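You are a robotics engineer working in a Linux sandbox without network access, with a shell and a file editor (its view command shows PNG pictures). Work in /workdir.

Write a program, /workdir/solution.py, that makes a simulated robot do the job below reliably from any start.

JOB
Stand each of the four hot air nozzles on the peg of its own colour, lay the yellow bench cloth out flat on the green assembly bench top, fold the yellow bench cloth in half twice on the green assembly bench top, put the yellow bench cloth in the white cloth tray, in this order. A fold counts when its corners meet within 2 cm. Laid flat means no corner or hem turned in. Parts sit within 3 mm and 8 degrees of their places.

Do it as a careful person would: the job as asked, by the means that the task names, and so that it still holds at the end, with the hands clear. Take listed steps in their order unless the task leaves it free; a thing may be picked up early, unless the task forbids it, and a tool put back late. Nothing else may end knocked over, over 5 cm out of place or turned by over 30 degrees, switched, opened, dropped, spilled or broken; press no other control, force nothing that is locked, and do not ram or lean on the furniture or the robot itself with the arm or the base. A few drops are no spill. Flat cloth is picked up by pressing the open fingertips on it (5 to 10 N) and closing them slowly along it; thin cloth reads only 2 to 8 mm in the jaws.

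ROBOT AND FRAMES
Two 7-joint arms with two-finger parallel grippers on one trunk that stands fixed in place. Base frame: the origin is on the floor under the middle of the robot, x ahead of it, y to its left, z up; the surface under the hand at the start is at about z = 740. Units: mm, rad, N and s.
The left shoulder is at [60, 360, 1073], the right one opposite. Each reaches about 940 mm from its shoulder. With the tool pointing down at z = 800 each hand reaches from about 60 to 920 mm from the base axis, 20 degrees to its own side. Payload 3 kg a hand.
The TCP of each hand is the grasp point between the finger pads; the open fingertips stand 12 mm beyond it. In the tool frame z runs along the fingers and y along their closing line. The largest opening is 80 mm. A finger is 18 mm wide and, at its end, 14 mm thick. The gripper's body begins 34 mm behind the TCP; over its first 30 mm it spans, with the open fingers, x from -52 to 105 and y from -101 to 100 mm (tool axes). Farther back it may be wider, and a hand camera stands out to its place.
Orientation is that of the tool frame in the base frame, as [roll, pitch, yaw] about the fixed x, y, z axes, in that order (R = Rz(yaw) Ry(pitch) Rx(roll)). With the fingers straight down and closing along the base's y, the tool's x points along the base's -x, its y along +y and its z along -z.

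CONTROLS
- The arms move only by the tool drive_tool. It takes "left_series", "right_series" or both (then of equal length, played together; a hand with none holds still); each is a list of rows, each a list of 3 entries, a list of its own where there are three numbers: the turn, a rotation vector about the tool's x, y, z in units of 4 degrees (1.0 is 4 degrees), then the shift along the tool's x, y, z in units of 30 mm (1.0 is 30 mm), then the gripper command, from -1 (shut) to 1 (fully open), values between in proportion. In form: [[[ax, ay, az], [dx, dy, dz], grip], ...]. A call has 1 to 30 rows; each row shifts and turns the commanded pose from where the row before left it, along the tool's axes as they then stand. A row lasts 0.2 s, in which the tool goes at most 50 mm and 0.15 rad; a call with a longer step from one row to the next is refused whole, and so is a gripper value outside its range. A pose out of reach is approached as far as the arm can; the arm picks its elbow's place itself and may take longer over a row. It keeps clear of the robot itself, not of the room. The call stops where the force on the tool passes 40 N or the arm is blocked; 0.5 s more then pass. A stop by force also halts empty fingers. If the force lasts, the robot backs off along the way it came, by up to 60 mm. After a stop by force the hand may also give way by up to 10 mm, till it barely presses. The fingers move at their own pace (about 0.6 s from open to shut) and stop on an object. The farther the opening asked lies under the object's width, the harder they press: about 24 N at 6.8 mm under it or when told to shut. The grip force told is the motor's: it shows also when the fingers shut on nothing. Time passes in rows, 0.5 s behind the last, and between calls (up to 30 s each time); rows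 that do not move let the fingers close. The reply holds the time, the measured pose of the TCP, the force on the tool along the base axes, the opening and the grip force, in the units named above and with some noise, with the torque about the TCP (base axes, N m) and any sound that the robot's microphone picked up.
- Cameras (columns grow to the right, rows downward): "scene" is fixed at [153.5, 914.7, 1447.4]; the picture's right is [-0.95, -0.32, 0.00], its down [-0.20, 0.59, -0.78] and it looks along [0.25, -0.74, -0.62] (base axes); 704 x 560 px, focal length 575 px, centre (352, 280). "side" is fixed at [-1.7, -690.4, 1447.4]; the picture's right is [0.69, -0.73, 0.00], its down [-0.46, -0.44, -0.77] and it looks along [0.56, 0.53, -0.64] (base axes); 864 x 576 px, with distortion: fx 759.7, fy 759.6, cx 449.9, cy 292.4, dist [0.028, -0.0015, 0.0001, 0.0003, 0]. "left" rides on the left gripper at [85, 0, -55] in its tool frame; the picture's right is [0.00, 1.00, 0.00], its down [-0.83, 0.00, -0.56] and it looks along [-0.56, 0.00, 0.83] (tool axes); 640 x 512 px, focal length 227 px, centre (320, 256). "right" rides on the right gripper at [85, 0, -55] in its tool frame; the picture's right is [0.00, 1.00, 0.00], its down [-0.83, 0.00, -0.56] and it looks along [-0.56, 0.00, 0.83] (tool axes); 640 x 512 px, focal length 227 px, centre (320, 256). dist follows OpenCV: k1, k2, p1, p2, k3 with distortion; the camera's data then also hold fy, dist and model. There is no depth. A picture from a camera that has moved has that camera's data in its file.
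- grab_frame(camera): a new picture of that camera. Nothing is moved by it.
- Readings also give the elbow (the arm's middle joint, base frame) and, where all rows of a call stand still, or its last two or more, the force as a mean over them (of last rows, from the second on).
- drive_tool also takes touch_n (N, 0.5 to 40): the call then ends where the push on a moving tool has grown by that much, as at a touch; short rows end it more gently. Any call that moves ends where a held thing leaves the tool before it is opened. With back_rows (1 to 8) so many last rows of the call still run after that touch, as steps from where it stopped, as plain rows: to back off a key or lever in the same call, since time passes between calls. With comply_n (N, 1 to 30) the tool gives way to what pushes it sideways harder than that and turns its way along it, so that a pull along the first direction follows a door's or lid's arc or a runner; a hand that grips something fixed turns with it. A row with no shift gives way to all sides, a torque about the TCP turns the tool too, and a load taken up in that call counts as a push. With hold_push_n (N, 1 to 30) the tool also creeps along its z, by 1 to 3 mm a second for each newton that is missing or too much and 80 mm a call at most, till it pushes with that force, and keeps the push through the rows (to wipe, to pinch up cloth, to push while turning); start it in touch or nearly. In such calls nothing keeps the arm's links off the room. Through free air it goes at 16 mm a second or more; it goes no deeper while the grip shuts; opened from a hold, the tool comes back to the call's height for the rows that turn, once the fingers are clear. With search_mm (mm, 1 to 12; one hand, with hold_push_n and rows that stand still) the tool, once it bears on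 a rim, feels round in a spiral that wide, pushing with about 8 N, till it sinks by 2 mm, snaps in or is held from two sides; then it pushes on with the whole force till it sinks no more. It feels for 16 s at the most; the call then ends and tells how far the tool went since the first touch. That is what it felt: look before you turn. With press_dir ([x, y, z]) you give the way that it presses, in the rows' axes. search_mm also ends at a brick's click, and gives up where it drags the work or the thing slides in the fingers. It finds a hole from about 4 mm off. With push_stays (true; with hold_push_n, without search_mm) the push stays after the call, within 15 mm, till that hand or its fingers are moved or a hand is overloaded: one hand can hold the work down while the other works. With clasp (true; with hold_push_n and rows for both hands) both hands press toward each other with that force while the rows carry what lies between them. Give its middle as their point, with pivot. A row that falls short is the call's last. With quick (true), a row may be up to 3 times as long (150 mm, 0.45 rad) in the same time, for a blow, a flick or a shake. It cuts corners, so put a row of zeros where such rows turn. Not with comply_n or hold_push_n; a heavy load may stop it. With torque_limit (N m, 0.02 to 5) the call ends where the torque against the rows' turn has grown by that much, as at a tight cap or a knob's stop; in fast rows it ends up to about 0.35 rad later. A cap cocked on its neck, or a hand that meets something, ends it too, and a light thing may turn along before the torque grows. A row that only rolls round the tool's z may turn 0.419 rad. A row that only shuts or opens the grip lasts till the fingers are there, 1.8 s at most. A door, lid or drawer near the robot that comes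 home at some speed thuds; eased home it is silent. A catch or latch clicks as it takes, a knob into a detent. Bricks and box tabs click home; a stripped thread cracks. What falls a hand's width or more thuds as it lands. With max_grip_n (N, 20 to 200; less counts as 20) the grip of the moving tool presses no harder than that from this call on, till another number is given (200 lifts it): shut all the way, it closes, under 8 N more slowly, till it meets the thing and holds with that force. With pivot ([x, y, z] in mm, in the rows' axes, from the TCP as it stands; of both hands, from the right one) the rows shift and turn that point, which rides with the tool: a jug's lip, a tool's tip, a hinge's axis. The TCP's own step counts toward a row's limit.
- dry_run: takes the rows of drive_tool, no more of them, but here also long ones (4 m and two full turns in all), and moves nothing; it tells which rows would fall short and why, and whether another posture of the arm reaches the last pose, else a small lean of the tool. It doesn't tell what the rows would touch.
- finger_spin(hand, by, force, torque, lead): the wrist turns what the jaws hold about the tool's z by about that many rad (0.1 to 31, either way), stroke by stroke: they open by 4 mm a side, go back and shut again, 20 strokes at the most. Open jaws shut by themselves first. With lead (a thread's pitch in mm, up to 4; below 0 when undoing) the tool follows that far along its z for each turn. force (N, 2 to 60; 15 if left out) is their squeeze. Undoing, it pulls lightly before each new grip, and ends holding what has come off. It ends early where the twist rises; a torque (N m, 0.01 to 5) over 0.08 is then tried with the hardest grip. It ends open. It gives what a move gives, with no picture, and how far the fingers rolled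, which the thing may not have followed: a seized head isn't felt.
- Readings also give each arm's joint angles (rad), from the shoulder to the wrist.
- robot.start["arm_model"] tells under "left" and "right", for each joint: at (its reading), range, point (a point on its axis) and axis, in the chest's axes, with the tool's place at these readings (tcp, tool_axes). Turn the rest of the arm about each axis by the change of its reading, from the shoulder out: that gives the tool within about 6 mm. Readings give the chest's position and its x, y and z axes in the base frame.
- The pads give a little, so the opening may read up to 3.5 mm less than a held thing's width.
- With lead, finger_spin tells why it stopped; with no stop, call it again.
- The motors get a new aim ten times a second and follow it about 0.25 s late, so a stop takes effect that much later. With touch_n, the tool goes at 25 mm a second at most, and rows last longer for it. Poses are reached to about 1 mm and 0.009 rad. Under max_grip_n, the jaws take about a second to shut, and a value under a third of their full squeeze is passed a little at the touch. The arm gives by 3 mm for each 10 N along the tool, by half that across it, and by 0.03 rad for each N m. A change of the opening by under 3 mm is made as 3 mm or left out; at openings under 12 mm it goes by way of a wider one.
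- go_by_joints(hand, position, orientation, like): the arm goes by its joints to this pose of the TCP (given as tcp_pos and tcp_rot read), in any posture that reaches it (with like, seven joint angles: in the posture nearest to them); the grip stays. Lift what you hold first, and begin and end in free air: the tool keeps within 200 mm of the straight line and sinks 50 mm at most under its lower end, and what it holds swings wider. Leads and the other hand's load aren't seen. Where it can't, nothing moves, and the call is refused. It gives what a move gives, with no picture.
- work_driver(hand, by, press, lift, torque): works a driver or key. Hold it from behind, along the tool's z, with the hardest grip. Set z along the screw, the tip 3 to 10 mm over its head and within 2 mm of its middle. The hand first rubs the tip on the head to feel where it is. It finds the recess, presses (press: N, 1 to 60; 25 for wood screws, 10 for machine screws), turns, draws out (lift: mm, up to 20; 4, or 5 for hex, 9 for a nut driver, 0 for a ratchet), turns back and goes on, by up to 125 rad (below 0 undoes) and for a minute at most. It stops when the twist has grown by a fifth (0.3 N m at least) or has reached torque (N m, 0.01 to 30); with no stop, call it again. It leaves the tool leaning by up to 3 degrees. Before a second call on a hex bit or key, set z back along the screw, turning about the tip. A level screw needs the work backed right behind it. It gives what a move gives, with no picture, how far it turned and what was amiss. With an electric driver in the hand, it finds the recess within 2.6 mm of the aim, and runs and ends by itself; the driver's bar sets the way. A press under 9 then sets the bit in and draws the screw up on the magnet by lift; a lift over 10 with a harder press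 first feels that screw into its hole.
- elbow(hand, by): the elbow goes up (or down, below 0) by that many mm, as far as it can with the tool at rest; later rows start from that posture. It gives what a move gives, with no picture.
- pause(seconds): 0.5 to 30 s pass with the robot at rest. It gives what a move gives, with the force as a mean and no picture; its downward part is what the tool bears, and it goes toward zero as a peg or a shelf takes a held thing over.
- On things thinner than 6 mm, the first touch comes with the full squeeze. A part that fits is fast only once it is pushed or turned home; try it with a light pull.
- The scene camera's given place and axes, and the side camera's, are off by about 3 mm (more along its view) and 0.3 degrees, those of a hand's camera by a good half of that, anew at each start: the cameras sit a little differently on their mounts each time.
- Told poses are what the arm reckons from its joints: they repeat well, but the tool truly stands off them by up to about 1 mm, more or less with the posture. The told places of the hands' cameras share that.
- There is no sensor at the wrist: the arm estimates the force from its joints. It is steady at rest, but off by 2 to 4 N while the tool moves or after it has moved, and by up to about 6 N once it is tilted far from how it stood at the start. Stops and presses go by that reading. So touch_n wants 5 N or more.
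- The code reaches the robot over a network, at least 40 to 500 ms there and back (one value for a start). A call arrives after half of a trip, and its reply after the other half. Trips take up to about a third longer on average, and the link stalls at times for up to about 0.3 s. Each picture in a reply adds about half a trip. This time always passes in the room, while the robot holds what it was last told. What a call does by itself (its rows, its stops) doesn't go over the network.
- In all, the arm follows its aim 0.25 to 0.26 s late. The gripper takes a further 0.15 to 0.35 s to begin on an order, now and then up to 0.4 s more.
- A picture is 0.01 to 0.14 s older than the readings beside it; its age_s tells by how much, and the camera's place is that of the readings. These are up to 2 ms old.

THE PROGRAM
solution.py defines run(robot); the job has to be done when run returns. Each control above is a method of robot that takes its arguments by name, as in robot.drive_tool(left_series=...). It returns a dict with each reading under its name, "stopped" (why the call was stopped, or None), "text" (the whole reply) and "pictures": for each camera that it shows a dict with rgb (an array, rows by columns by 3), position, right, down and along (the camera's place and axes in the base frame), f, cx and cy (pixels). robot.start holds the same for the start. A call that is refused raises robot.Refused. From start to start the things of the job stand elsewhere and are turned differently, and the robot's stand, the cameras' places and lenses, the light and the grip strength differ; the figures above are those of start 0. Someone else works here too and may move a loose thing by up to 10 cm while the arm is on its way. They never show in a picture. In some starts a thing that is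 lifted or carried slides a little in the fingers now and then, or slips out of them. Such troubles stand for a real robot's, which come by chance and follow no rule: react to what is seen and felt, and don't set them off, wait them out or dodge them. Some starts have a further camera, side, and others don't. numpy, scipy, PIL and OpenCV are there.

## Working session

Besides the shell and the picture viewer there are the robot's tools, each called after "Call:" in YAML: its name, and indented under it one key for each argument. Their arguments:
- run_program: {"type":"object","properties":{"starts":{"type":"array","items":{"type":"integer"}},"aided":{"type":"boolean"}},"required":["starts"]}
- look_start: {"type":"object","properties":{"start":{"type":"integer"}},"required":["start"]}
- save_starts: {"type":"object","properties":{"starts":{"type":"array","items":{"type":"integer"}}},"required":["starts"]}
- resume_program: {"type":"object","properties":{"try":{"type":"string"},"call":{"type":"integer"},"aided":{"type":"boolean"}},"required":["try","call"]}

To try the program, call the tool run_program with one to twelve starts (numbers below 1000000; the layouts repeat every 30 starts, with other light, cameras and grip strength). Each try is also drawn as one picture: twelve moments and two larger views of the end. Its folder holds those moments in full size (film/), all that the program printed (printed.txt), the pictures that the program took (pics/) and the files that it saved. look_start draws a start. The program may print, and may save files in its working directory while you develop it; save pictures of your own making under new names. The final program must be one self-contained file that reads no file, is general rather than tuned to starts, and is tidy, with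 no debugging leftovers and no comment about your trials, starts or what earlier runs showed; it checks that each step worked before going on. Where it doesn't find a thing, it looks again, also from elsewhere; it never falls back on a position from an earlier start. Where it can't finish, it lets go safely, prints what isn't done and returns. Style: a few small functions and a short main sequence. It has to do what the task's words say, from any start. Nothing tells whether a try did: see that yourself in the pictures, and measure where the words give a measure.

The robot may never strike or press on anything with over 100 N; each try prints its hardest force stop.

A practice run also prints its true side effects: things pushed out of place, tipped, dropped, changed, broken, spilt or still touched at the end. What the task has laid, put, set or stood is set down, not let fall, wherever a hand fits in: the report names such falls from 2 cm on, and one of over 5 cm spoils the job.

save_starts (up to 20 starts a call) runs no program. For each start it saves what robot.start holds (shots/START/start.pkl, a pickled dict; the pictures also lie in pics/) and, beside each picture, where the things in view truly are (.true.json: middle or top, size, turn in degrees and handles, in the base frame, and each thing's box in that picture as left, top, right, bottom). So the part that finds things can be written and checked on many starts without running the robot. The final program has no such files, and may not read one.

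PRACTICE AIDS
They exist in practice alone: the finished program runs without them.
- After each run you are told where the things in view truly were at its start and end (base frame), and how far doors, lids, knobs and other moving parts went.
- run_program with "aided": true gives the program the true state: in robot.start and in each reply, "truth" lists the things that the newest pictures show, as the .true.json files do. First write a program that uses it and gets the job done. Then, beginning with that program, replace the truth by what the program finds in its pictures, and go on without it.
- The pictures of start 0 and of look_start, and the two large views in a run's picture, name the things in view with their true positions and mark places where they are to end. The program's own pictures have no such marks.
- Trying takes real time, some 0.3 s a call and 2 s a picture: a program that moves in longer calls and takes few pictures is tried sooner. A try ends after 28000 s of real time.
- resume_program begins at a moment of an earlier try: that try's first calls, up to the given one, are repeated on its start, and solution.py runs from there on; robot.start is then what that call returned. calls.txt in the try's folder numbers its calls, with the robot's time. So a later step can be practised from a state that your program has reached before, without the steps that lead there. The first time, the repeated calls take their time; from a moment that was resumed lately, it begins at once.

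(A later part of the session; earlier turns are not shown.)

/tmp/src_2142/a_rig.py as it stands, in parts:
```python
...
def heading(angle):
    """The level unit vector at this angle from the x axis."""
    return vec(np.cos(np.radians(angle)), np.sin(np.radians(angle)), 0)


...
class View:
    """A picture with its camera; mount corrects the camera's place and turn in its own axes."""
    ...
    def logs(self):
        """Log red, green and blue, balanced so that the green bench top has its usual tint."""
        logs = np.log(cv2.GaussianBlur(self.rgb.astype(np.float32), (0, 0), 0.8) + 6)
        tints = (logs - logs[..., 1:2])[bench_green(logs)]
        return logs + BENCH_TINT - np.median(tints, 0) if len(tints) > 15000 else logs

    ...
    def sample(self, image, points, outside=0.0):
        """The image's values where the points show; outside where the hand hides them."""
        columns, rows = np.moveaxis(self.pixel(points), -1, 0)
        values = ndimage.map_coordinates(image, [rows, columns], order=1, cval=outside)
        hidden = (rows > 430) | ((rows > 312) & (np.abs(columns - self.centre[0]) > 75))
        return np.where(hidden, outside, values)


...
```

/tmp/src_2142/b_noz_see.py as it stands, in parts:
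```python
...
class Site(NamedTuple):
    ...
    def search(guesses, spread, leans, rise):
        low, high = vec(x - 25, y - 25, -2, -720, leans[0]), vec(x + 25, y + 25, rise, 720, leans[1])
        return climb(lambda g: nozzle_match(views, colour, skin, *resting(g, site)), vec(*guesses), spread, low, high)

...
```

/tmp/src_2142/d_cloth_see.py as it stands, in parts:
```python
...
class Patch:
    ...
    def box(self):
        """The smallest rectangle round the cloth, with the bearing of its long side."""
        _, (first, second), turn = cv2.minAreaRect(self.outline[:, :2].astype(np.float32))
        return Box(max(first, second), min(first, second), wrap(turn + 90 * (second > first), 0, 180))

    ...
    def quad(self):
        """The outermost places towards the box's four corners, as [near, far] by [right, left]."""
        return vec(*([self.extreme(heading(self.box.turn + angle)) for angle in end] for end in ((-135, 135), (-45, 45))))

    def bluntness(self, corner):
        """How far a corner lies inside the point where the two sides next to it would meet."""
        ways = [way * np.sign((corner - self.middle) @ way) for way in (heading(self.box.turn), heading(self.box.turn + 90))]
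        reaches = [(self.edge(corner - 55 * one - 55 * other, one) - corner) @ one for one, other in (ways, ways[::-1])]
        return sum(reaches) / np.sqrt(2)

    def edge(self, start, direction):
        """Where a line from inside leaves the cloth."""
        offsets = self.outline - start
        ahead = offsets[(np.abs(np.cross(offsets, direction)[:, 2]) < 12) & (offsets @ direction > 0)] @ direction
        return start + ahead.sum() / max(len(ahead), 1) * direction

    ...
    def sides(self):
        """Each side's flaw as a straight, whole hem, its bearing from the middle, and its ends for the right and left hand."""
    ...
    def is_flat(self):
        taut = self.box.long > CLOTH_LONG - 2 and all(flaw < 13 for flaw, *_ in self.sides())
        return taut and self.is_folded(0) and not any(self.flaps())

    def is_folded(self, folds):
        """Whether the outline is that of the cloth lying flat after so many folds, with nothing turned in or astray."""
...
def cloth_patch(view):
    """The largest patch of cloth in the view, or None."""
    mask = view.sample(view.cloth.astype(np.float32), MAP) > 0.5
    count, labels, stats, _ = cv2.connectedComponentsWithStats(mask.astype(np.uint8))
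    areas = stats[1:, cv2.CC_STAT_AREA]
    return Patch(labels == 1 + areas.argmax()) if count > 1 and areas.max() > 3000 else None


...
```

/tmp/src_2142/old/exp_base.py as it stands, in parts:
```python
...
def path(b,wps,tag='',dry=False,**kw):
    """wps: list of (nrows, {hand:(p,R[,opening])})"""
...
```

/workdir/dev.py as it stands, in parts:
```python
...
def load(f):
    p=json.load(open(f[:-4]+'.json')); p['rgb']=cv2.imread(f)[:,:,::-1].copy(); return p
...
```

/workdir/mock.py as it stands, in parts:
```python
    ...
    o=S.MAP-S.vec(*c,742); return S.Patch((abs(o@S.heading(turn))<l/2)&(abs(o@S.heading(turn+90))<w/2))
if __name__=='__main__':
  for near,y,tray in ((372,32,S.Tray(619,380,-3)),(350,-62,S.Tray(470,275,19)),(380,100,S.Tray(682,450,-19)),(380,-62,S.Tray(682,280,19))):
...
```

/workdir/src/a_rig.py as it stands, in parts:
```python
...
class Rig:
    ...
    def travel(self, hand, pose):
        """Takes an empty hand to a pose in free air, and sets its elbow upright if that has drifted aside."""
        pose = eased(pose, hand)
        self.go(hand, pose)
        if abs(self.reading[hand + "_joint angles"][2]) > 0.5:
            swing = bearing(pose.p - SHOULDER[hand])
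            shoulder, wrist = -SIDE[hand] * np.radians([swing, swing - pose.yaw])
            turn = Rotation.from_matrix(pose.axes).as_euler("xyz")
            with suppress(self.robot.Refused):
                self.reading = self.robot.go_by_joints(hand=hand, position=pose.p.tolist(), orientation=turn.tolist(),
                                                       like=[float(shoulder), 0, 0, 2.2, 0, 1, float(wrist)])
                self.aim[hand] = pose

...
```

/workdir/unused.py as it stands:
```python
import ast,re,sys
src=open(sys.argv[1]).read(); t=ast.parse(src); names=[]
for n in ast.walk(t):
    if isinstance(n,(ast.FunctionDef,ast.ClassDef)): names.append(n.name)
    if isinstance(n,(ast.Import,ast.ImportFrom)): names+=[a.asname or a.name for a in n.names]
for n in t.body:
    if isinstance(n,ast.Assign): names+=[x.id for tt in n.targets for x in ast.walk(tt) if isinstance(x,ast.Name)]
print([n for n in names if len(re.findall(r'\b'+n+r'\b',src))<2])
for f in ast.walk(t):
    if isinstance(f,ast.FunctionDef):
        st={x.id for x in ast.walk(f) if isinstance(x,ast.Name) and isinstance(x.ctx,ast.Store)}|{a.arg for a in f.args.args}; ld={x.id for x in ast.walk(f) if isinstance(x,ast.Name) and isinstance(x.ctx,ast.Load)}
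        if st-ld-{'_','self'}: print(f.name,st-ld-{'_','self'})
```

```bash
cd /workdir && cat src/[a-h]_*.py > solution.py && python3 -m py_compile solution.py && python3 unused.py solution.py; grep -n "pick(" solution.py; (timeout 100 python3 mock2.py x7 x14 2>&1 | tail -3); cat src/[a-h]_*.py | cmp - solution.py && echo CLEAN; wc -l solution.py
```

```text
[]
581:def pick(rig, grasp, z):
671:                pick(rig, grasp, CARRY_Z)
674:                pick(rig, grasp, passing_height(grasp, place, balls))
372 78 -90 2 {'l': ([390.0, -41.0], 0, [395.0, 194.0], 0), 'r': ([778.0, -41.0], 0, [783.0, 194.0], 0)} {'l': 733, 'r': 913} 19 99
g {'l': 827, 'r': 610}; g {'l': 592, 'r': 725}; g {'l': 663}; {'left': -90, 'right': 90}
the cloth could not be laid flat
CLEAN
1328 solution.py
```

Call:
run_program:
  starts: [39,45,53,56]

```text
start 39: the program ran to its end; ended at 1257 s after 483 calls; force stops 0; side effects: none; picture: runs/147_start39/film.png
truly, at the start (base frame, mm): fine nozzle middle [495.0, -370.0, 769.0], turned 105.0 degrees; small nozzle middle [498.0, -280.0, 769.0], turned -127.0 degrees; medium nozzle middle [448.0, -338.0, 769.0], turned -109.0 degrees; wide nozzle middle [422.0, -162.0, 752.0], turned 31.0 degrees; yellow bench cloth middle [580.0, 51.0, 762.0], its own corners [[637.0, 66.0, 741.0], [657.0, -11.0, 752.0], [514.0, -15.0, 763.0], [602.0, 197.0, 749.0]], 17% lying open; green assembly bench top top [700.0, 60.0, 740.0], turned -90.0 degrees; white cloth tray top [608.0, 377.0, 744.0], turned 71.0 degrees; cloth tray middle [608.0, 377.0, 755.0], turned -109.0 degrees; nozzle panel middle [535.0, -300.0, 744.0], turned -90.0 degrees; nozzle rack middle [585.0, -300.0, 760.0], turned -90.0 degrees
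truly, at the end (base frame, mm): fine nozzle middle [589.0, -235.0, 781.0], turned 104.0 degrees; small nozzle middle [590.0, -278.0, 781.0], turned -49.0 degrees; medium nozzle middle [589.0, -323.0, 781.0], turned -106.0 degrees; wide nozzle middle [590.0, -366.0, 781.0], turned -175.0 degrees; yellow bench cloth middle [604.0, 379.0, 748.0], its own corners [[671.0, 275.0, 749.0], [670.0, 277.0, 746.0], [674.0, 283.0, 745.0], [665.0, 284.0, 760.0]], 26% lying open; green assembly bench top top [700.0, 60.0, 740.0], turned -90.0 degrees; white cloth tray top [608.0, 377.0, 744.0], turned 71.0 degrees; nozzle rack middle [585.0, -300.0, 760.0], turned -90.0 degrees; cloth tray middle [608.0, 377.0, 755.0], turned -109.0 degrees; nozzle panel middle [535.0, -300.0, 744.0], turned -90.0 degrees
The job is done.

start 45: the program ran to its end; ended at 1181 s after 460 calls; force stops 0; side effects: none; picture: runs/147_start45/film.png
truly, at the start (base frame, mm): fine nozzle middle [450.0, -392.0, 769.0], turned 100.0 degrees; small nozzle middle [471.0, -215.0, 769.0], turned 115.0 degrees; medium nozzle middle [456.0, -304.0, 769.0], turned 12.0 degrees; wide nozzle middle [520.0, -155.0, 752.0], turned -129.0 degrees; yellow bench cloth middle [500.0, 57.0, 764.0], its own corners [[591.0, 69.0, 741.0], [582.0, -5.0, 751.0], [432.0, -2.0, 741.0], [515.0, 181.0, 754.0]], 17% lying open; green assembly bench top top [700.0, 60.0, 740.0], turned -90.0 degrees; white cloth tray top [566.0, 403.0, 744.0], turned 78.0 degrees; nozzle rack middle [585.0, -300.0, 760.0], turned -90.0 degrees; nozzle panel middle [535.0, -300.0, 744.0], turned -90.0 degrees; cloth tray middle [566.0, 403.0, 755.0], turned -102.0 degrees
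truly, at the end (base frame, mm): fine nozzle middle [585.0, -237.0, 781.0], turned 50.0 degrees; small nozzle middle [585.0, -280.0, 781.0], turned -164.0 degrees; medium nozzle middle [586.0, -325.0, 781.0], turned 106.0 degrees; wide nozzle middle [587.0, -369.0, 781.0], turned 88.0 degrees; yellow bench cloth middle [585.0, 22.0, 746.0], its own corners [[603.0, -91.0, 741.0], [554.0, -82.0, 764.0], [572.0, -103.0, 744.0], [575.0, -102.0, 742.0]], 27% lying open; green assembly bench top top [700.0, 60.0, 740.0], turned -90.0 degrees; white cloth tray top [566.0, 403.0, 744.0], turned 78.0 degrees; nozzle panel middle [535.0, -300.0, 744.0], turned -90.0 degrees; nozzle rack middle [582.0, -302.0, 760.0], turned -89.0 degrees; cloth tray middle [566.0, 403.0, 755.0], turned -102.0 degrees
Not done: folding the cloth and putting it in the tray (the cloth could not be laid flat).

start 53: the program ran to its end; ended at 599 s after 238 calls; force stops 1, the hardest at 40 N; side effects: none; picture: runs/147_start53/film.png
truly, at the start (base frame, mm): fine nozzle middle [493.0, -323.0, 769.0], turned -90.0 degrees; small nozzle middle [464.0, -247.0, 769.0], turned 113.0 degrees; medium nozzle middle [516.0, -247.0, 769.0], turned -31.0 degrees; wide nozzle middle [453.0, -332.0, 769.0], turned 177.0 degrees; yellow bench cloth middle [588.0, -1.0, 764.0], its own corners [[638.0, 28.0, 741.0], [669.0, -47.0, 750.0], [529.0, -44.0, 756.0], [644.0, 110.0, 741.0]], 17% lying open; green assembly bench top top [700.0, 60.0, 740.0], turned -90.0 degrees; white cloth tray top [615.0, 384.0, 744.0], turned 103.0 degrees; nozzle rack middle [585.0, -300.0, 760.0], turned -90.0 degrees; nozzle panel middle [535.0, -300.0, 744.0], turned -90.0 degrees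; cloth tray middle [615.0, 384.0, 755.0], turned -77.0 degrees
truly, at the end (base frame, mm): fine nozzle middle [589.0, -235.0, 781.0], turned -161.0 degrees; small nozzle middle [589.0, -279.0, 781.0], turned -157.0 degrees; medium nozzle middle [590.0, -323.0, 781.0], turned 9.0 degrees; wide nozzle middle [589.0, -367.0, 781.0], turned 176.0 degrees; yellow bench cloth middle [623.0, 387.0, 748.0], its own corners [[739.0, 348.0, 749.0], [737.0, 349.0, 748.0], [741.0, 358.0, 745.0], [738.0, 348.0, 755.0]], 26% lying open; green assembly bench top top [700.0, 60.0, 740.0], turned -90.0 degrees; white cloth tray top [615.0, 384.0, 744.0], turned 103.0 degrees; nozzle rack middle [585.0, -300.0, 760.0], turned -90.0 degrees; cloth tray middle [615.0, 384.0, 755.0], turned -77.0 degrees; nozzle panel middle [535.0, -300.0, 744.0], turned -90.0 degrees
The job is done.

start 56: the program ran to its end; ended at 696 s after 281 calls; force stops 0; side effects: none; picture: runs/147_start56/film.png
truly, at the start (base frame, mm): fine nozzle middle [516.0, -294.0, 769.0], turned -65.0 degrees; small nozzle middle [501.0, -231.0, 769.0], turned -90.0 degrees; medium nozzle middle [442.0, -275.0, 769.0], turned -149.0 degrees; wide nozzle middle [448.0, -226.0, 769.0], turned -143.0 degrees; yellow bench cloth middle [597.0, 93.0, 764.0], its own corners [[648.0, 117.0, 741.0], [666.0, 35.0, 760.0], [534.0, 58.0, 750.0], [646.0, 210.0, 741.0]], 17% lying open; green assembly bench top top [700.0, 60.0, 740.0], turned -90.0 degrees; white cloth tray top [566.0, 387.0, 744.0], turned 93.0 degrees; nozzle rack middle [585.0, -300.0, 760.0], turned -90.0 degrees; nozzle panel middle [535.0, -300.0, 744.0], turned -90.0 degrees; cloth tray middle [566.0, 387.0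, 755.0], turned -87.0 degrees
truly, at the end (base frame, mm): fine nozzle middle [588.0, -235.0, 781.0], turned -114.0 degrees; small nozzle middle [589.0, -279.0, 781.0], turned -120.0 degrees; medium nozzle middle [589.0, -323.0, 781.0], turned -148.0 degrees; wide nozzle middle [588.0, -367.0, 781.0], turned -133.0 degrees; yellow bench cloth middle [567.0, 388.0, 748.0], its own corners [[671.0, 329.0, 748.0], [661.0, 327.0, 768.0], [667.0, 320.0, 754.0], [654.0, 333.0, 753.0]], 25% lying open; green assembly bench top top [700.0, 60.0, 740.0], turned -90.0 degrees; white cloth tray top [566.0, 387.0, 744.0], turned 93.0 degrees; nozzle rack middle [585.0, -300.0, 760.0], turned -90.0 degrees; cloth tray middle [566.0, 387.0, 755.0], turned -87.0 degrees; nozzle panel middle [535.0, -300.0, 744.0], turned -90.0 degrees
The job is done.
```

```bash
cd /workdir; cp solution.py /tmp/solution_147.py; for s in 39 45 53 56; do echo "== $s"; ls runs/147_start$s/pics | grep -c png; ls runs/147_start$s/pics | grep png | tail -14 | tr '\n' ' '; echo; done; cat pq.py | head -40; cat src/x21.py src/x32.py src/x45.py src/x46.py | cut -c1-240
```

```text
== 39
88
460_left.png 465_left.png 478_left.png 486_left.png 493_left.png 504_left.png 519_left.png 521_left.png 529_left.png 531_left.png 533_left.png 535_right.png 537_right.png 539_right.png 
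== 45
81
378_left.png 391_left.png 403_left.png 408_left.png 423_left.png 430_left.png 444_left.png 448_left.png 461_left.png 472_left.png 483_left.png 488_left.png 501_left.png 515_left.png 
== 53
54
170_left.png 184_left.png 195_left.png 215_left.png 231_left.png 243_left.png 258_left.png 260_left.png 269_left.png 271_left.png 273_left.png 275_right.png 277_right.png 279_right.png 
== 56
60
231_left.png 246_left.png 250_left.png 263_left.png 275_left.png 289_left.png 306_left.png 308_left.png 317_left.png 319_left.png 321_left.png 323_right.png 325_right.png 327_right.png 
# python3 pq.py RUN:first:last ... right pics (+left) between log call numbers
from dev import *
import re
I=[];L=[]
for a in sys.argv[1:]:
    run,lo,hi=a.split(':'); run=os.path.basename(glob.glob(f'runs/{run}*')[0])
    G=[(int(m[1]),m[2]) for m in re.finditer(r'#(\d+) pic (\w+)',open(f'runs/{run}/log.txt').read())]
    P=[f for f in pics(run) if not os.path.basename(f).startswith('000')][-len(G):]
    for (n,cam),f in zip(G,P):
        if int(lo)<=n<=int(hi):
            im=cv2.imread(f)
            if cam=='right' or os.environ.get('FULL'): im=im[60:440,130:510].astype(np.float32); im=(255*(im/255)**0.7).astype(np.uint8)
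            else:
                m=(im[...,2].astype(int)-im[...,0]>50); m[380:]=0; ys,xs=np.nonzero(m); cy,cx=int(np.median(ys)),int(np.median(xs)); r=int(os.environ.get('R',115))
                im=cv2.resize(im[max(cy-r,0):cy+r,cx-r:cx+r],(380,380),interpolation=cv2.INTER_CUBIC)
            sc=float(os.environ.get('SC',0.7)); I.append(cv2.resize(im,None,fx=sc,fy=sc,interpolation=cv2.INTER_AREA)); L.append(f'{run[9:]} #{n}')
montage(I,'view/a.png',int(os.environ.get('COLS',7)),labels=L)
LANES={16:(374.,19.4,Tray(593.1,367.8,-14.1)),19:(372.,51.3,Tray(647.5,414.6,6.4)),3:(371.,48.3,Tray(594.5,396.4,-1.7)),12:(374.,29,Tray(658.8,393,17.7)),7:(372.,32.5,Tray(597.9,387.9,-11.6)),10:(350.,-75.2,Tray(469,276.1,-13.8)),20:(371.,2
def show(rig,lane):
    patch=find_cloth(rig,lane); print(np.round(patch.box),len(patch.cells),meet())
    return patch
def snap(rig,tag,turn,m,cam='right'):
    rig.robot.grab_frame(camera=cam); c=np.array(SPY.truth['yellow bench cloth']['own_corners'])
    print(tag,str(((c-at_height(m,740))@vec(heading(turn),heading(turn+90),UP).T).round().astype(int).tolist()).replace(', ',','),rig.opening('left'),rig.opening('right'))
def variant():
    import os
    for k in range(99):
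        try: os.mkdir(f'/workdir/lock/{START}_{k}'); return k
        except FileExistsError: pass
def run(robot):
    global START
    spy=Spy(robot); spy.cloth_on=True; rig=Rig(spy); patch=cloth_patch(View(robot.start['pictures']['left']))
    START=min(AMONG,key=lambda s:abs(LANES[s][1]-4-patch.middle[1])); lane=Lane(*LANES[START],np.array([[0,0,-999,1.]]))
    try: experiment(rig,lane,patch)
    except Exception: log(traceback.format_exc()); print(traceback.format_exc()[-300:])
AMONG=(3,)
def rel(tag,patch):
    c=np.array(SPY.truth['yellow bench cloth']['own_corners']); a=heading(wrap(patch.box.turn+90,45,180)); b=np.cross(UP,a)
    print(tag,np.round(patch.box),str(((c-at_height(c.mean(0),740))@np.array([a,b,UP]).T).round().astype(int).tolist()).replace(', ',','),meet())
def finish(rig,lane,t,more=3):
    s=lambda tag:snap(rig,tag,t,hand_line(rig)[0])
    hold(rig, {hand: [rig.aim[hand].moved(25 * UP, step=13)] for hand in HANDS}); rig.aim |= {hand: rig.measured(hand) for hand in HANDS}; rig.look('right')
    middle, span, turn = hand_line(rig)
    places = landing(lane.point(280, 15, 765), heading(30), 150, 50)
    carry_line(rig, span+more, [at_height(middle, places[0][2])], turn, 30); s('hung')
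    carry_line(rig, span+more, places, 30, 30)
    release(rig, HANDS, 8 * heading(30)); patch=find_cloth(rig,lane); rel('fold2',patch); return patch
def shut(rig,hand,push=7):
    rig.go(hand,*[rig.aim[hand]]*4,*[rig.aim[hand].but(jaw=0)]*3,hold_push_n=push)
def fold3(rig,lane,patch,mode='drag',first=14,back=16,second=3,tilt=0,push=7,jaw=36,more=3,pj=36):
    l=middle_grips(patch,12,0)['left']; e=middle_grips(patch,0,0)['right'].pose; way=unit(l.pose.p-e.p); t=bearing(way)-90; m=(l.pose.p+e.p)/2
    s=lambda tag:snap(rig,tag,t,m); r=e.moved(first*way,jaw=pj)
    hover(rig,{'left':l.pose,'right':r}); s('at'); rig.move({'left':[l.pose.at_height(760,step=8)],'right':[r.at_height(760,step=8)]},touch_n=12)
    if mode=='drag':
        p=rig.aim['right']; rig.go('right',*[p]*4,p.moved(back*way,step=4),hold_push_n=5); ups=[rig.aim['right'].at_height(766)]
    else:
        shut(rig,'right'); print('first',rig.opening('right')); p=r.at_height(759,jaw=0,step=5); ups=[p,p.moved(back*way),*[p.moved(back*way,jaw=jaw)]*2]
    g=e.moved(second*way,jaw=jaw,tilt=tilt,step=8).at_height(762+tilt/8)
    rig.go('right',*ups,g,g); s('peeled')
    shut(rig,'right',push); s('got'); shut(rig,'left')
    return finish(rig,lane,t,more)
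def experiment(rig,lane,patch):
    f,w=V[variant()]; print(f.__name__,w); f(rig,lane,patch,**w)
def real(rig,lane,patch,tray=False,**k):
    globals().update(k)
    fold_again(rig,lane,double_grips(patch)); patch=find_cloth(rig,lane); rel('fold2',patch); print(patch.is_folded(2))
    if tray: stow(rig,lane,crease_grip(patch)); patch=cloth_patch(look_down(rig,'left',lane.tray.point(0,0,1100))); rel('tray',patch)
def pinch_both_hems(rig,grips,_f=pinch_both_hems):
    n=SPY.n; _f(rig,grips); log('   NOTE',f"tow l{rig.opening('left')} r{rig.opening('right')} n{SPY.n-n}")
```

View /workdir/runs/147_start56/film.png

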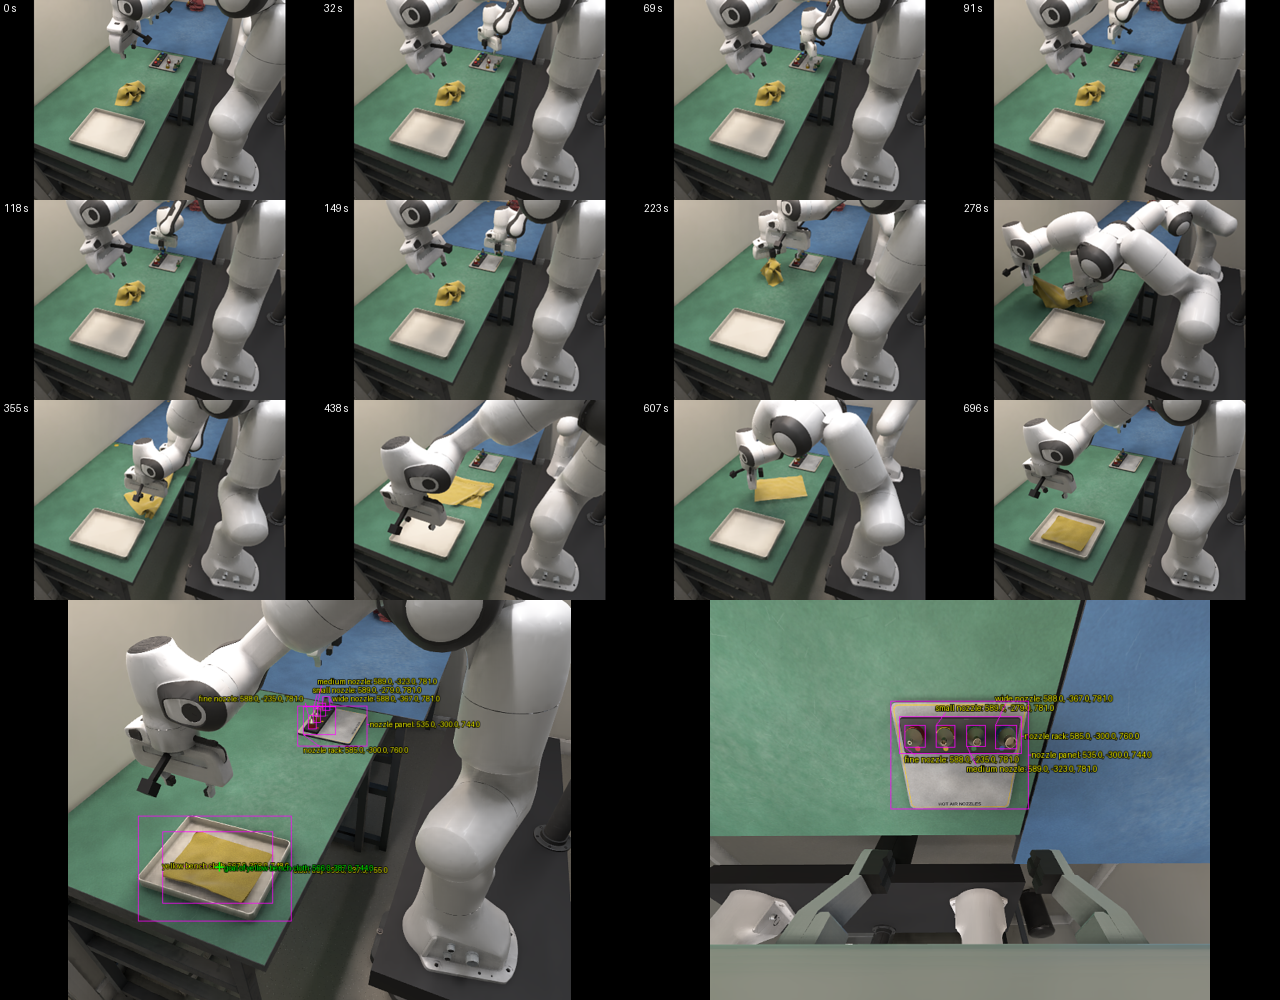

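```bash
cd /workdir && cat > tl.py <<'E'
import sys,glob,json,cv2,numpy as np,os
sys.path.insert(0,'/tmp'); import importlib
from solution_147 import *
from multiprocessing import Pool
def one(f):
    d=json.load(open(f[:-4]+'.json')); d['rgb']=cv2.imread(f)[...,::-1]
    if abs(d['position'][2]-1155)>25: return None
    v=View(d); p=cloth_patch(v)
    if not p: return None
    L=np.linalg.norm(p.quad[1]-p.quad[0],axis=-1).round();W=np.linalg.norm(p.quad[:,1]-p.quad[:,0],axis=-1).round()
    s=f"{os.path.basename(f)[:3]} {np.round(p.box).astype(int).tolist()} sh{p.share:.2f}"
    if p.share>.9: s+=f" b{[round(p.bluntness(c)) for c in p.quad.reshape(4,3)]} f{[round(x[0]) for x in p.sides()]}"+' FLAT'*int(p.is_flat())
    fo=[i for i in (1,2) if p.is_folded(i)]
    if fo or (200<p.box.long<240 and p.share>.24): s+=f" L{L} W{W} {fo}"
    g=np.moveaxis(np.indices((320,320,1))[...,0],0,-1)-(160,160,0)+p.middle
    im=np.stack([v.sample(v.rgb[...,c].astype(np.float32),g) for c in (2,1,0)],-1)
    return s,im.astype(np.uint8),p.share
if __name__=='__main__':
    ims=[]
    for st in (39,45,53,56):
        fs=sorted(glob.glob(f'runs/147_start{st}/pics/*_left.png'))[1:]
        with Pool(6) as P: R=[r for r in P.map(one,fs) if r]
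        print(st,'; '.join(r[0] for r in R).replace(', ',','))
        for s,im,sh in R:
            if ' L[' in s and sh<.33 and (not ims or ims[-1][0][:2]!=str(st) or abs(int(ims[-1][0][3:6])-int(s[:3]))>5): ims.append((f'{st} {s[:3]}',im))
    W=4; ims=ims[:12]; out=np.zeros((320*((len(ims)+W-1)//W),320*W,3),np.uint8)
    for i,(l,im) in enumerate(ims):
        im=im.copy(); cv2.putText(im,l,(4,16),0,.55,(255,255,255),1); out[i//W*320:i//W*320+320,i%W*320:i%W*320+320]=im
    cv2.imwrite('view/a.png',out)
E
timeout 100 python3 tl.py
```

```text
39 185 [280,145,-90] sh0.19; 188 [253,146,85] sh0.17; 237 [386,297,-10] sh0.82; 249 [402,297,-10] sh0.85; 263 [392,298,-1] sh0.90; 273 [422,298,0] sh0.97 b[1,-1,3,4] f[8,12,5,6] FLAT; 287 [302,214,31] sh0.50 L[296. 292.] W[205. 204.] [1]; 306 [236,225,-60] sh0.30 L[230. 207.] W[144. 144.] []; 360 [445,129,88] sh0.33; 381 [297,156,-14] sh0.25; 417 [384,300,-4] sh0.68; 421 [417,295,-1] sh0.73; 434 [423,257,0] sh0.83; 445 [421,302,0] sh0.96 b[23,6,-1,3] f[5,34,15,35]; 460 [420,303,3] sh0.97 b[6,5,1,4] f[13,12,14,12]; 465 [420,301,2] sh0.97 b[7,4,0,2] f[1,16,12,13]; 478 [393,300,1] sh0.91 b[-1,1,13,2] f[16,3,32,44]; 486 [421,300,1] sh0.98 b[2,3,12,2] f[16,10,4,15]; 493 [420,300,1] sh0.98 b[3,4,5,2] f[6,8,6,7] FLAT; 504 [301,214,30] sh0.50 L[297. 296.] W[204. 206.] [1]; 519 [215,155,-60] sh0.26 L[207. 207.] W[147. 148.] [2]; 521 [230,156,-59] sh0.27 L[209. 223.] W[143. 142.] []; 531 [211,154,-22] sh0.25 L[207. 203.] W[149. 148.] [2]; 533 [213,154,-22] sh0.25 L[208. 203.] W[147. 147.] [2]
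45 159 [237,172,88] sh0.20; 163 [195,178,-63] sh0.17; 199 [392,296,1] sh0.89; 208 [421,295,0] sh0.96 b[4,2,4,5] f[12,16,8,10]; 214 [419,299,0] sh0.97 b[3,2,2,6] f[7,10,9,8] FLAT; 229 [306,214,29] sh0.50 L[299. 293.] W[205. 202.] [1]; 245 [218,164,-61] sh0.27 L[207. 203.] W[150. 157.] []; 270 [195,187,-42] sh0.21; 295 [187,143,-5] sh0.17; 319 [245,170,8] sh0.25; 368 [445,195,41] sh0.46; 403 [383,259,-3] sh0.54; 408 [418,244,-4] sh0.59; 423 [418,261,0] sh0.78; 430 [407,274,1] sh0.80; 444 [401,250,3] sh0.73; 448 [418,247,4] sh0.77; 461 [420,269,-1] sh0.84; 472 [419,305,-4] sh0.96 b[-1,3,19,5] f[25,10,12,42]; 483 [419,306,-4] sh0.97 b[0,3,0,5] f[3,11,12,16]; 488 [421,304,-4] sh0.98 b[0,4,0,2] f[3,9,8,3] FLAT; 501 [309,213,29] sh0.50 L[293. 294.] W[201. 203.] [1]; 515 [215,165,-59] sh0.26 L[206. 203.] W[141. 142.] []
53 119 [221,165,-69] sh0.21; 122 [185,161,-77] sh0.18; 160 [391,308,-9] sh0.85; 170 [419,308,-13] sh0.90 b[-3,4,8,4] f[20,50,10,60]; 184 [427,275,-1] sh0.90; 195 [427,273,-2] sh0.90; 215 [425,302,0] sh0.98 b[3,3,28,2] f[59,7,6,44]; 231 [426,305,2] sh1.01 b[3,2,2,2] f[7,5,3,9] FLAT; 243 [305,215,30] sh0.51 L[301. 300.] W[208. 211.] [1]; 258 [219,157,-60] sh0.27 L[211. 212.] W[148. 150.] [2]; 260 [232,157,-60] sh0.27 L[219. 223.] W[145. 143.] []; 271 [217,156,17] sh0.26 L[210. 209.] W[148. 151.] [2]; 273 [218,156,17] sh0.26 L[211. 208.] W[148. 150.] [2]
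56 118 [236,143,-80] sh0.19; 122 [182,140,-72] sh0.16; 149 [187,114,-30] sh0.12; 204 [391,266,-2] sh0.69; 209 [391,265,-2] sh0.69; 223 [391,264,0] sh0.74; 231 [387,270,0] sh0.76; 246 [391,267,0] sh0.78; 250 [421,269,0] sh0.85; 263 [426,273,-1] sh0.89; 275 [420,304,-2] sh0.99 b[0,1,2,4] f[5,4,6,9] FLAT; 289 [303,214,31] sh0.50 L[293. 299.] W[203. 205.] [1]; 306 [216,155,-62] sh0.26 L[207. 211.] W[148. 147.] [2]; 308 [231,157,-62] sh0.27 L[215. 218.] W[145. 146.] []; 319 [212,154,2] sh0.25 L[205. 206.] W[148. 146.] [2]; 321 [212,154,2] sh0.25 L[206. 206.] W[148. 143.] [2]
```

View /workdir/view/a.png

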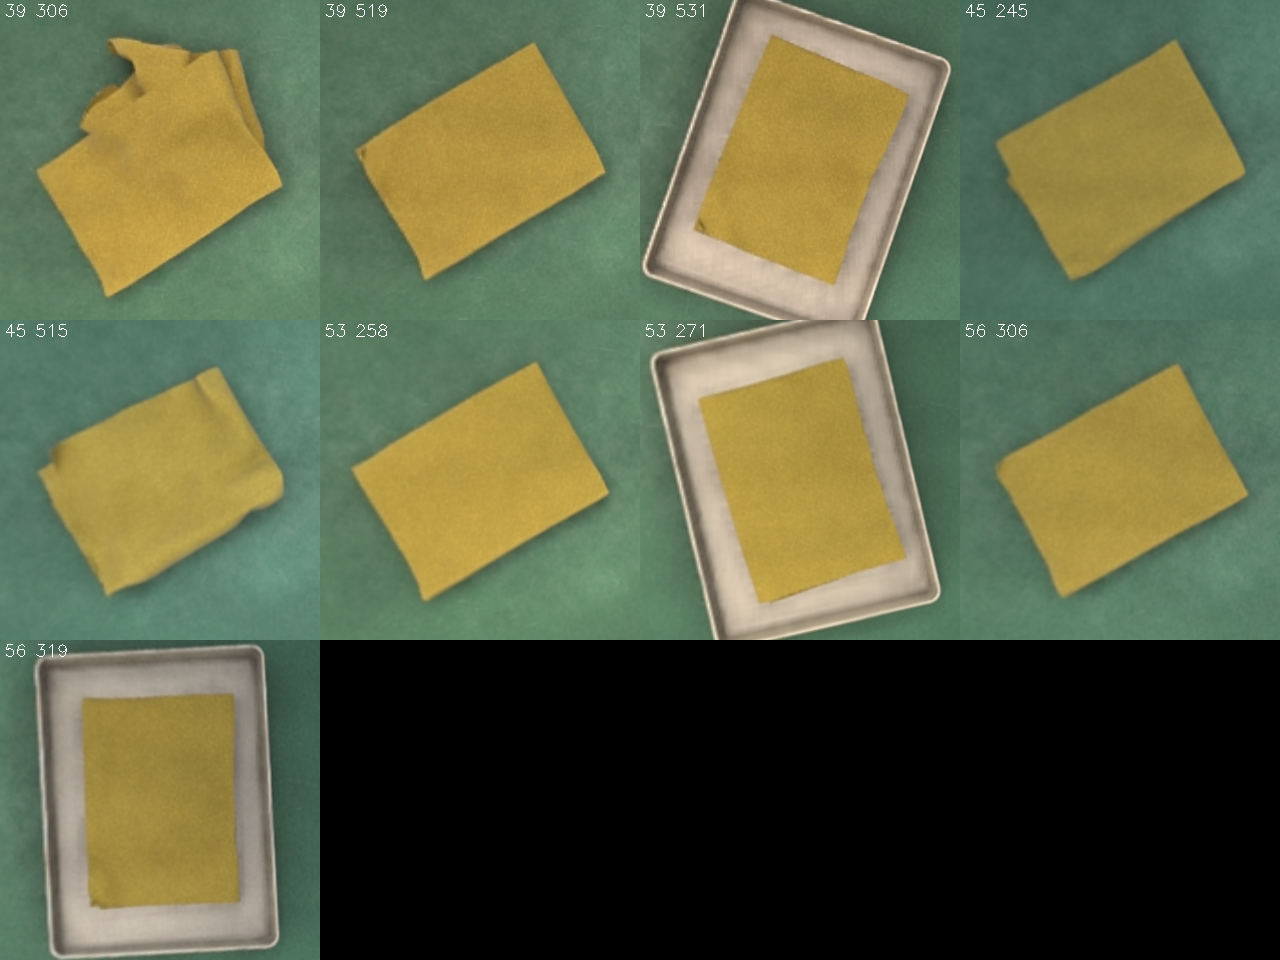

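```bash
cd /workdir && cat > tl2.py <<'E'
import sys,glob,json,cv2,numpy as np,os
sys.path.insert(0,'/tmp')
from solution_147 import *
def load(st,n,run=147):
    f=glob.glob(f'runs/{run}_start{st}/pics/{n:03d}_left.png')[0]
    d=json.load(open(f[:-4]+'.json')); d['rgb']=cv2.imread(f)[...,::-1]; v=View(d); return v,cloth_patch(v)
if __name__=='__main__':
    rows=[]
    for st,ns in ((39,(493,504,519)),(56,(275,289,306)),(45,(488,501,515)),(45,(214,229,245)),(39,(273,287,306)),(53,(231,243,258))):
        r=[]
        for n,(w,sc) in zip(ns,((330,1.5),(260,1.5),(200,1.5))):
            v,p=load(st,n); t=p.box.turn
            i,j=np.indices((220,w)); g=p.middle+((j-w/2)*sc)[...,None]*heading(t)+((110-i)*sc)[...,None]*heading(t+90)
            im=np.stack([v.sample(v.rgb[...,c].astype(np.float32),g) for c in (2,1,0)],-1); m=np.median(im[90:130,w//2-20:w//2+20].reshape(-1,3),0)[1:].mean()
            im=np.clip((im/m)**1.8*170,0,255).astype(np.uint8); cv2.putText(im,f'{st} {n}',(w//2-30,110),0,.5,(255,255,255),1); r.append(im)
        rows.append(np.hstack(r))
    cv2.imwrite('view/a.png',np.hstack([np.vstack(rows[:3]),np.vstack(rows[3:])]))
E
timeout 100 python3 tl2.py
```

```text
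(no output)
```

View /workdir/view/a.png

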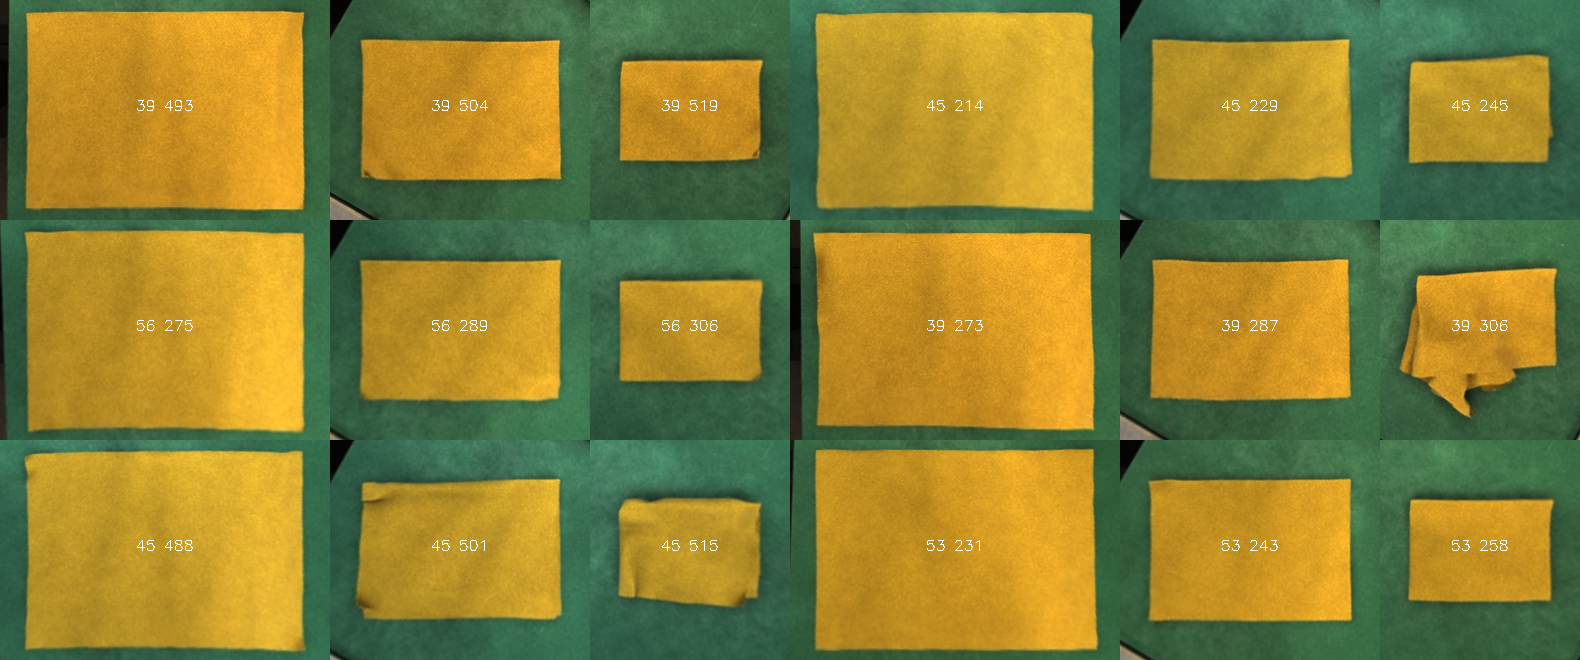

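```bash
cd /workdir && ls runs/143_start5/pics | tail -3; ls runs/143_start5 | tail -3; cat > tl3.py <<'E'
import sys,glob,json,cv2,numpy as np,os,re
sys.path.insert(0,'/tmp')
from solution_147 import *
from multiprocessing import Pool
def one(f):
    d=json.load(open(f[:-4]+'.json'))
    if abs(d['position'][2]-1155)>25: return None
    d['rgb']=cv2.imread(f)[...,::-1]
    r=d['rgb'].astype(int); n=((r[...,0]-r[...,2])>55)[:380].sum()
    if not 5000<n<30000: return None
    v=View(d); p=cloth_patch(v)
    if not p: return None
    k=[i for i in (1,2) if p.is_folded(i)]
    if not k or p.middle[1]>200: return None
    out=[]
    bright=ndimage.gaussian_filter(v.logs[...,0],0.5)
    for c in p.quad.reshape(4,3):
        ways=[w*np.sign((c-p.middle)@w) for w in (heading(p.box.turn),heading(p.box.turn+90))]
        # true meeting point
        reach=[(p.edge(c-35*a-35*b,a)-c)@a for a,b in (ways,ways[::-1])]
        m=c+reach[0]*ways[0]+reach[1]*ways[1]
        i,j=np.indices((26,26))+4
        g=m-i[...,None]*ways[0]-j[...,None]*ways[1]
        val=v.sample(bright,g); ref=np.median(v.sample(bright,g-25*(ways[0]+ways[1])))
        out.append((round(sum(reach)/1.414,1),round(p.bluntness(c),1),int(100*(ref-val.min()))))
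    return f,k[0],out
if __name__=='__main__':
    fs=[f for r in glob.glob('runs/14[0-7]*')+glob.glob('runs/13[0-9]*') for f in sorted(glob.glob(r+'/pics/*_left.png'))[-(100 if re.search('14[367]',r) else 3):]]
    with Pool(6) as P: R=[r for r in P.map(one,fs,4) if r]
    seen=set()
    for f,k,o in sorted(R,key=lambda r:(r[1],r[0])):
        run=f.split('/')[1]; t=''
        if k==2 and os.path.exists(f'runs/{run}/printed.txt'): t=' '.join(re.findall(r'meet \[.*?\]',open(f'runs/{run}/printed.txt').read()))
        key=(run,k,int(f.split('/')[3][:3])//6)
        if key in seen or (k==1 and not re.search('14[367]',run)): continue
        seen.add(key); print(k,run,f.split('/')[3][:3],str([tuple(map(float,x)) for x in o]).replace(', ',',').replace('.0)',')'),t)
E
timeout 150 python3 tl3.py
```

```text
442_right.png
449_left.json
449_left.png
truth_381.json
truth_390.json
truth_396.json
1 143_start11 313 [(0.4,-0.9,7),(2.2,1.7,2),(4.8,5.0,30),(1.2,1.4,1)] 
1 143_start14 301 [(0.6,0.1,7),(0.8,0.3,1),(3.6,3.5,19),(0.8,0.5,1)] 
1 143_start5 433 [(2.4,2.3,24),(1.9,1.3,5),(5.2,6.7,36),(1.5,1.2,4)] 
1 146_start38 273 [(2.5,3.0,12),(2.8,2.4,27),(1.9,1.5,7),(1.9,1.6,1)] 
1 146_start47 271 [(4.2,4.6,30),(0.3,-0.2,7),(3.3,2.8,5),(0.4,-0.1,3)] 
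1 146_start62 329 [(2.9,2.6,35),(1.3,1.1,12),(4.0,3.9,20),(1.1,0.5,3)] 
1 147_start39 287 [(2.7,3.3,19),(1.8,1.1,7),(3.7,3.8,13),(2.1,1.7,1)] 
1 147_start39 504 [(5.2,5.3,44),(1.4,0.7,7),(1.9,2.1,10),(0.1,-0.0,3)] 
1 147_start45 229 [(4.1,4.7,25),(2.3,1.9,8),(4.2,5.4,27),(0.8,0.8,3)] 
1 147_start45 501 [(11.5,10.5,71),(2.4,3.2,27),(5.9,4.9,44),(2.2,2.2,1)] 
1 147_start53 243 [(1.4,1.3,11),(2.0,1.6,15),(2.1,2.2,10),(1.4,1.4,1)] 
1 147_start56 289 [(6.1,5.3,41),(1.7,1.0,11),(6.8,6.0,37),(1.0,0.8,3)] 
2 132_start3 153 [(8.4,6.5,63),(5.3,5.7,56),(9.1,7.6,67),(1.4,1.9,29)] meet [9, 11, 14, 21, 22, 25]
2 137_start3 155 [(3.8,3.0,12),(6.6,6.1,33),(3.2,3.6,16),(1.6,1.3,6)] meet [4, 6, 8, 9, 11, 11]
2 137_start3 156 [(4.0,3.5,14),(5.1,4.9,29),(2.5,2.5,18),(1.2,0.7,7)] meet [4, 6, 8, 9, 11, 11]
2 141_start3 146 [(2.9,3.1,10),(6.6,6.9,46),(3.8,4.1,18),(0.6,0.5,8)] meet [5, 5, 8, 8, 13, 13]
2 142_start3 141 [(2.9,3.1,14),(7.0,6.8,46),(2.3,2.8,13),(0.2,-0.8,10)] meet [3, 6, 7, 8, 13, 13] meet [2, 6, 6, 8, 11, 12]
2 143_start5 449 [(3.5,3.7,21),(7.0,7.5,55),(3.7,3.3,22),(1.2,0.8,9)] 
2 144_start3 143 [(1.9,1.9,11),(8.2,9.5,58),(3.5,4.0,16),(0.2,0.3,10)] meet [5, 5, 9, 9, 12, 12]
2 145_start3 141 [(2.0,2.0,11),(6.6,6.5,41),(3.5,4.0,20),(0.1,-0.5,10)] meet [5, 6, 7, 8, 11, 13] meet [2, 8, 8, 9, 13, 13]
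2 146_start38 288 [(2.8,2.7,9),(3.9,3.6,4),(2.8,2.8,13),(1.7,2.0,13)] 
2 146_start47 288 [(2.7,2.1,4),(5.4,5.5,32),(4.4,5.1,22),(3.6,3.1,14)] 
2 147_start39 519 [(2.7,2.8,5),(5.8,5.8,29),(5.6,5.6,42),(-0.3,-0.4,8)] 
2 147_start53 258 [(3.0,3.1,12),(4.0,3.4,7),(3.7,3.9,18),(0.9,0.5,10)] 
2 147_start56 306 [(3.2,2.8,8),(3.7,3.1,8),(6.3,6.0,46),(1.1,0.9,8)] 
```

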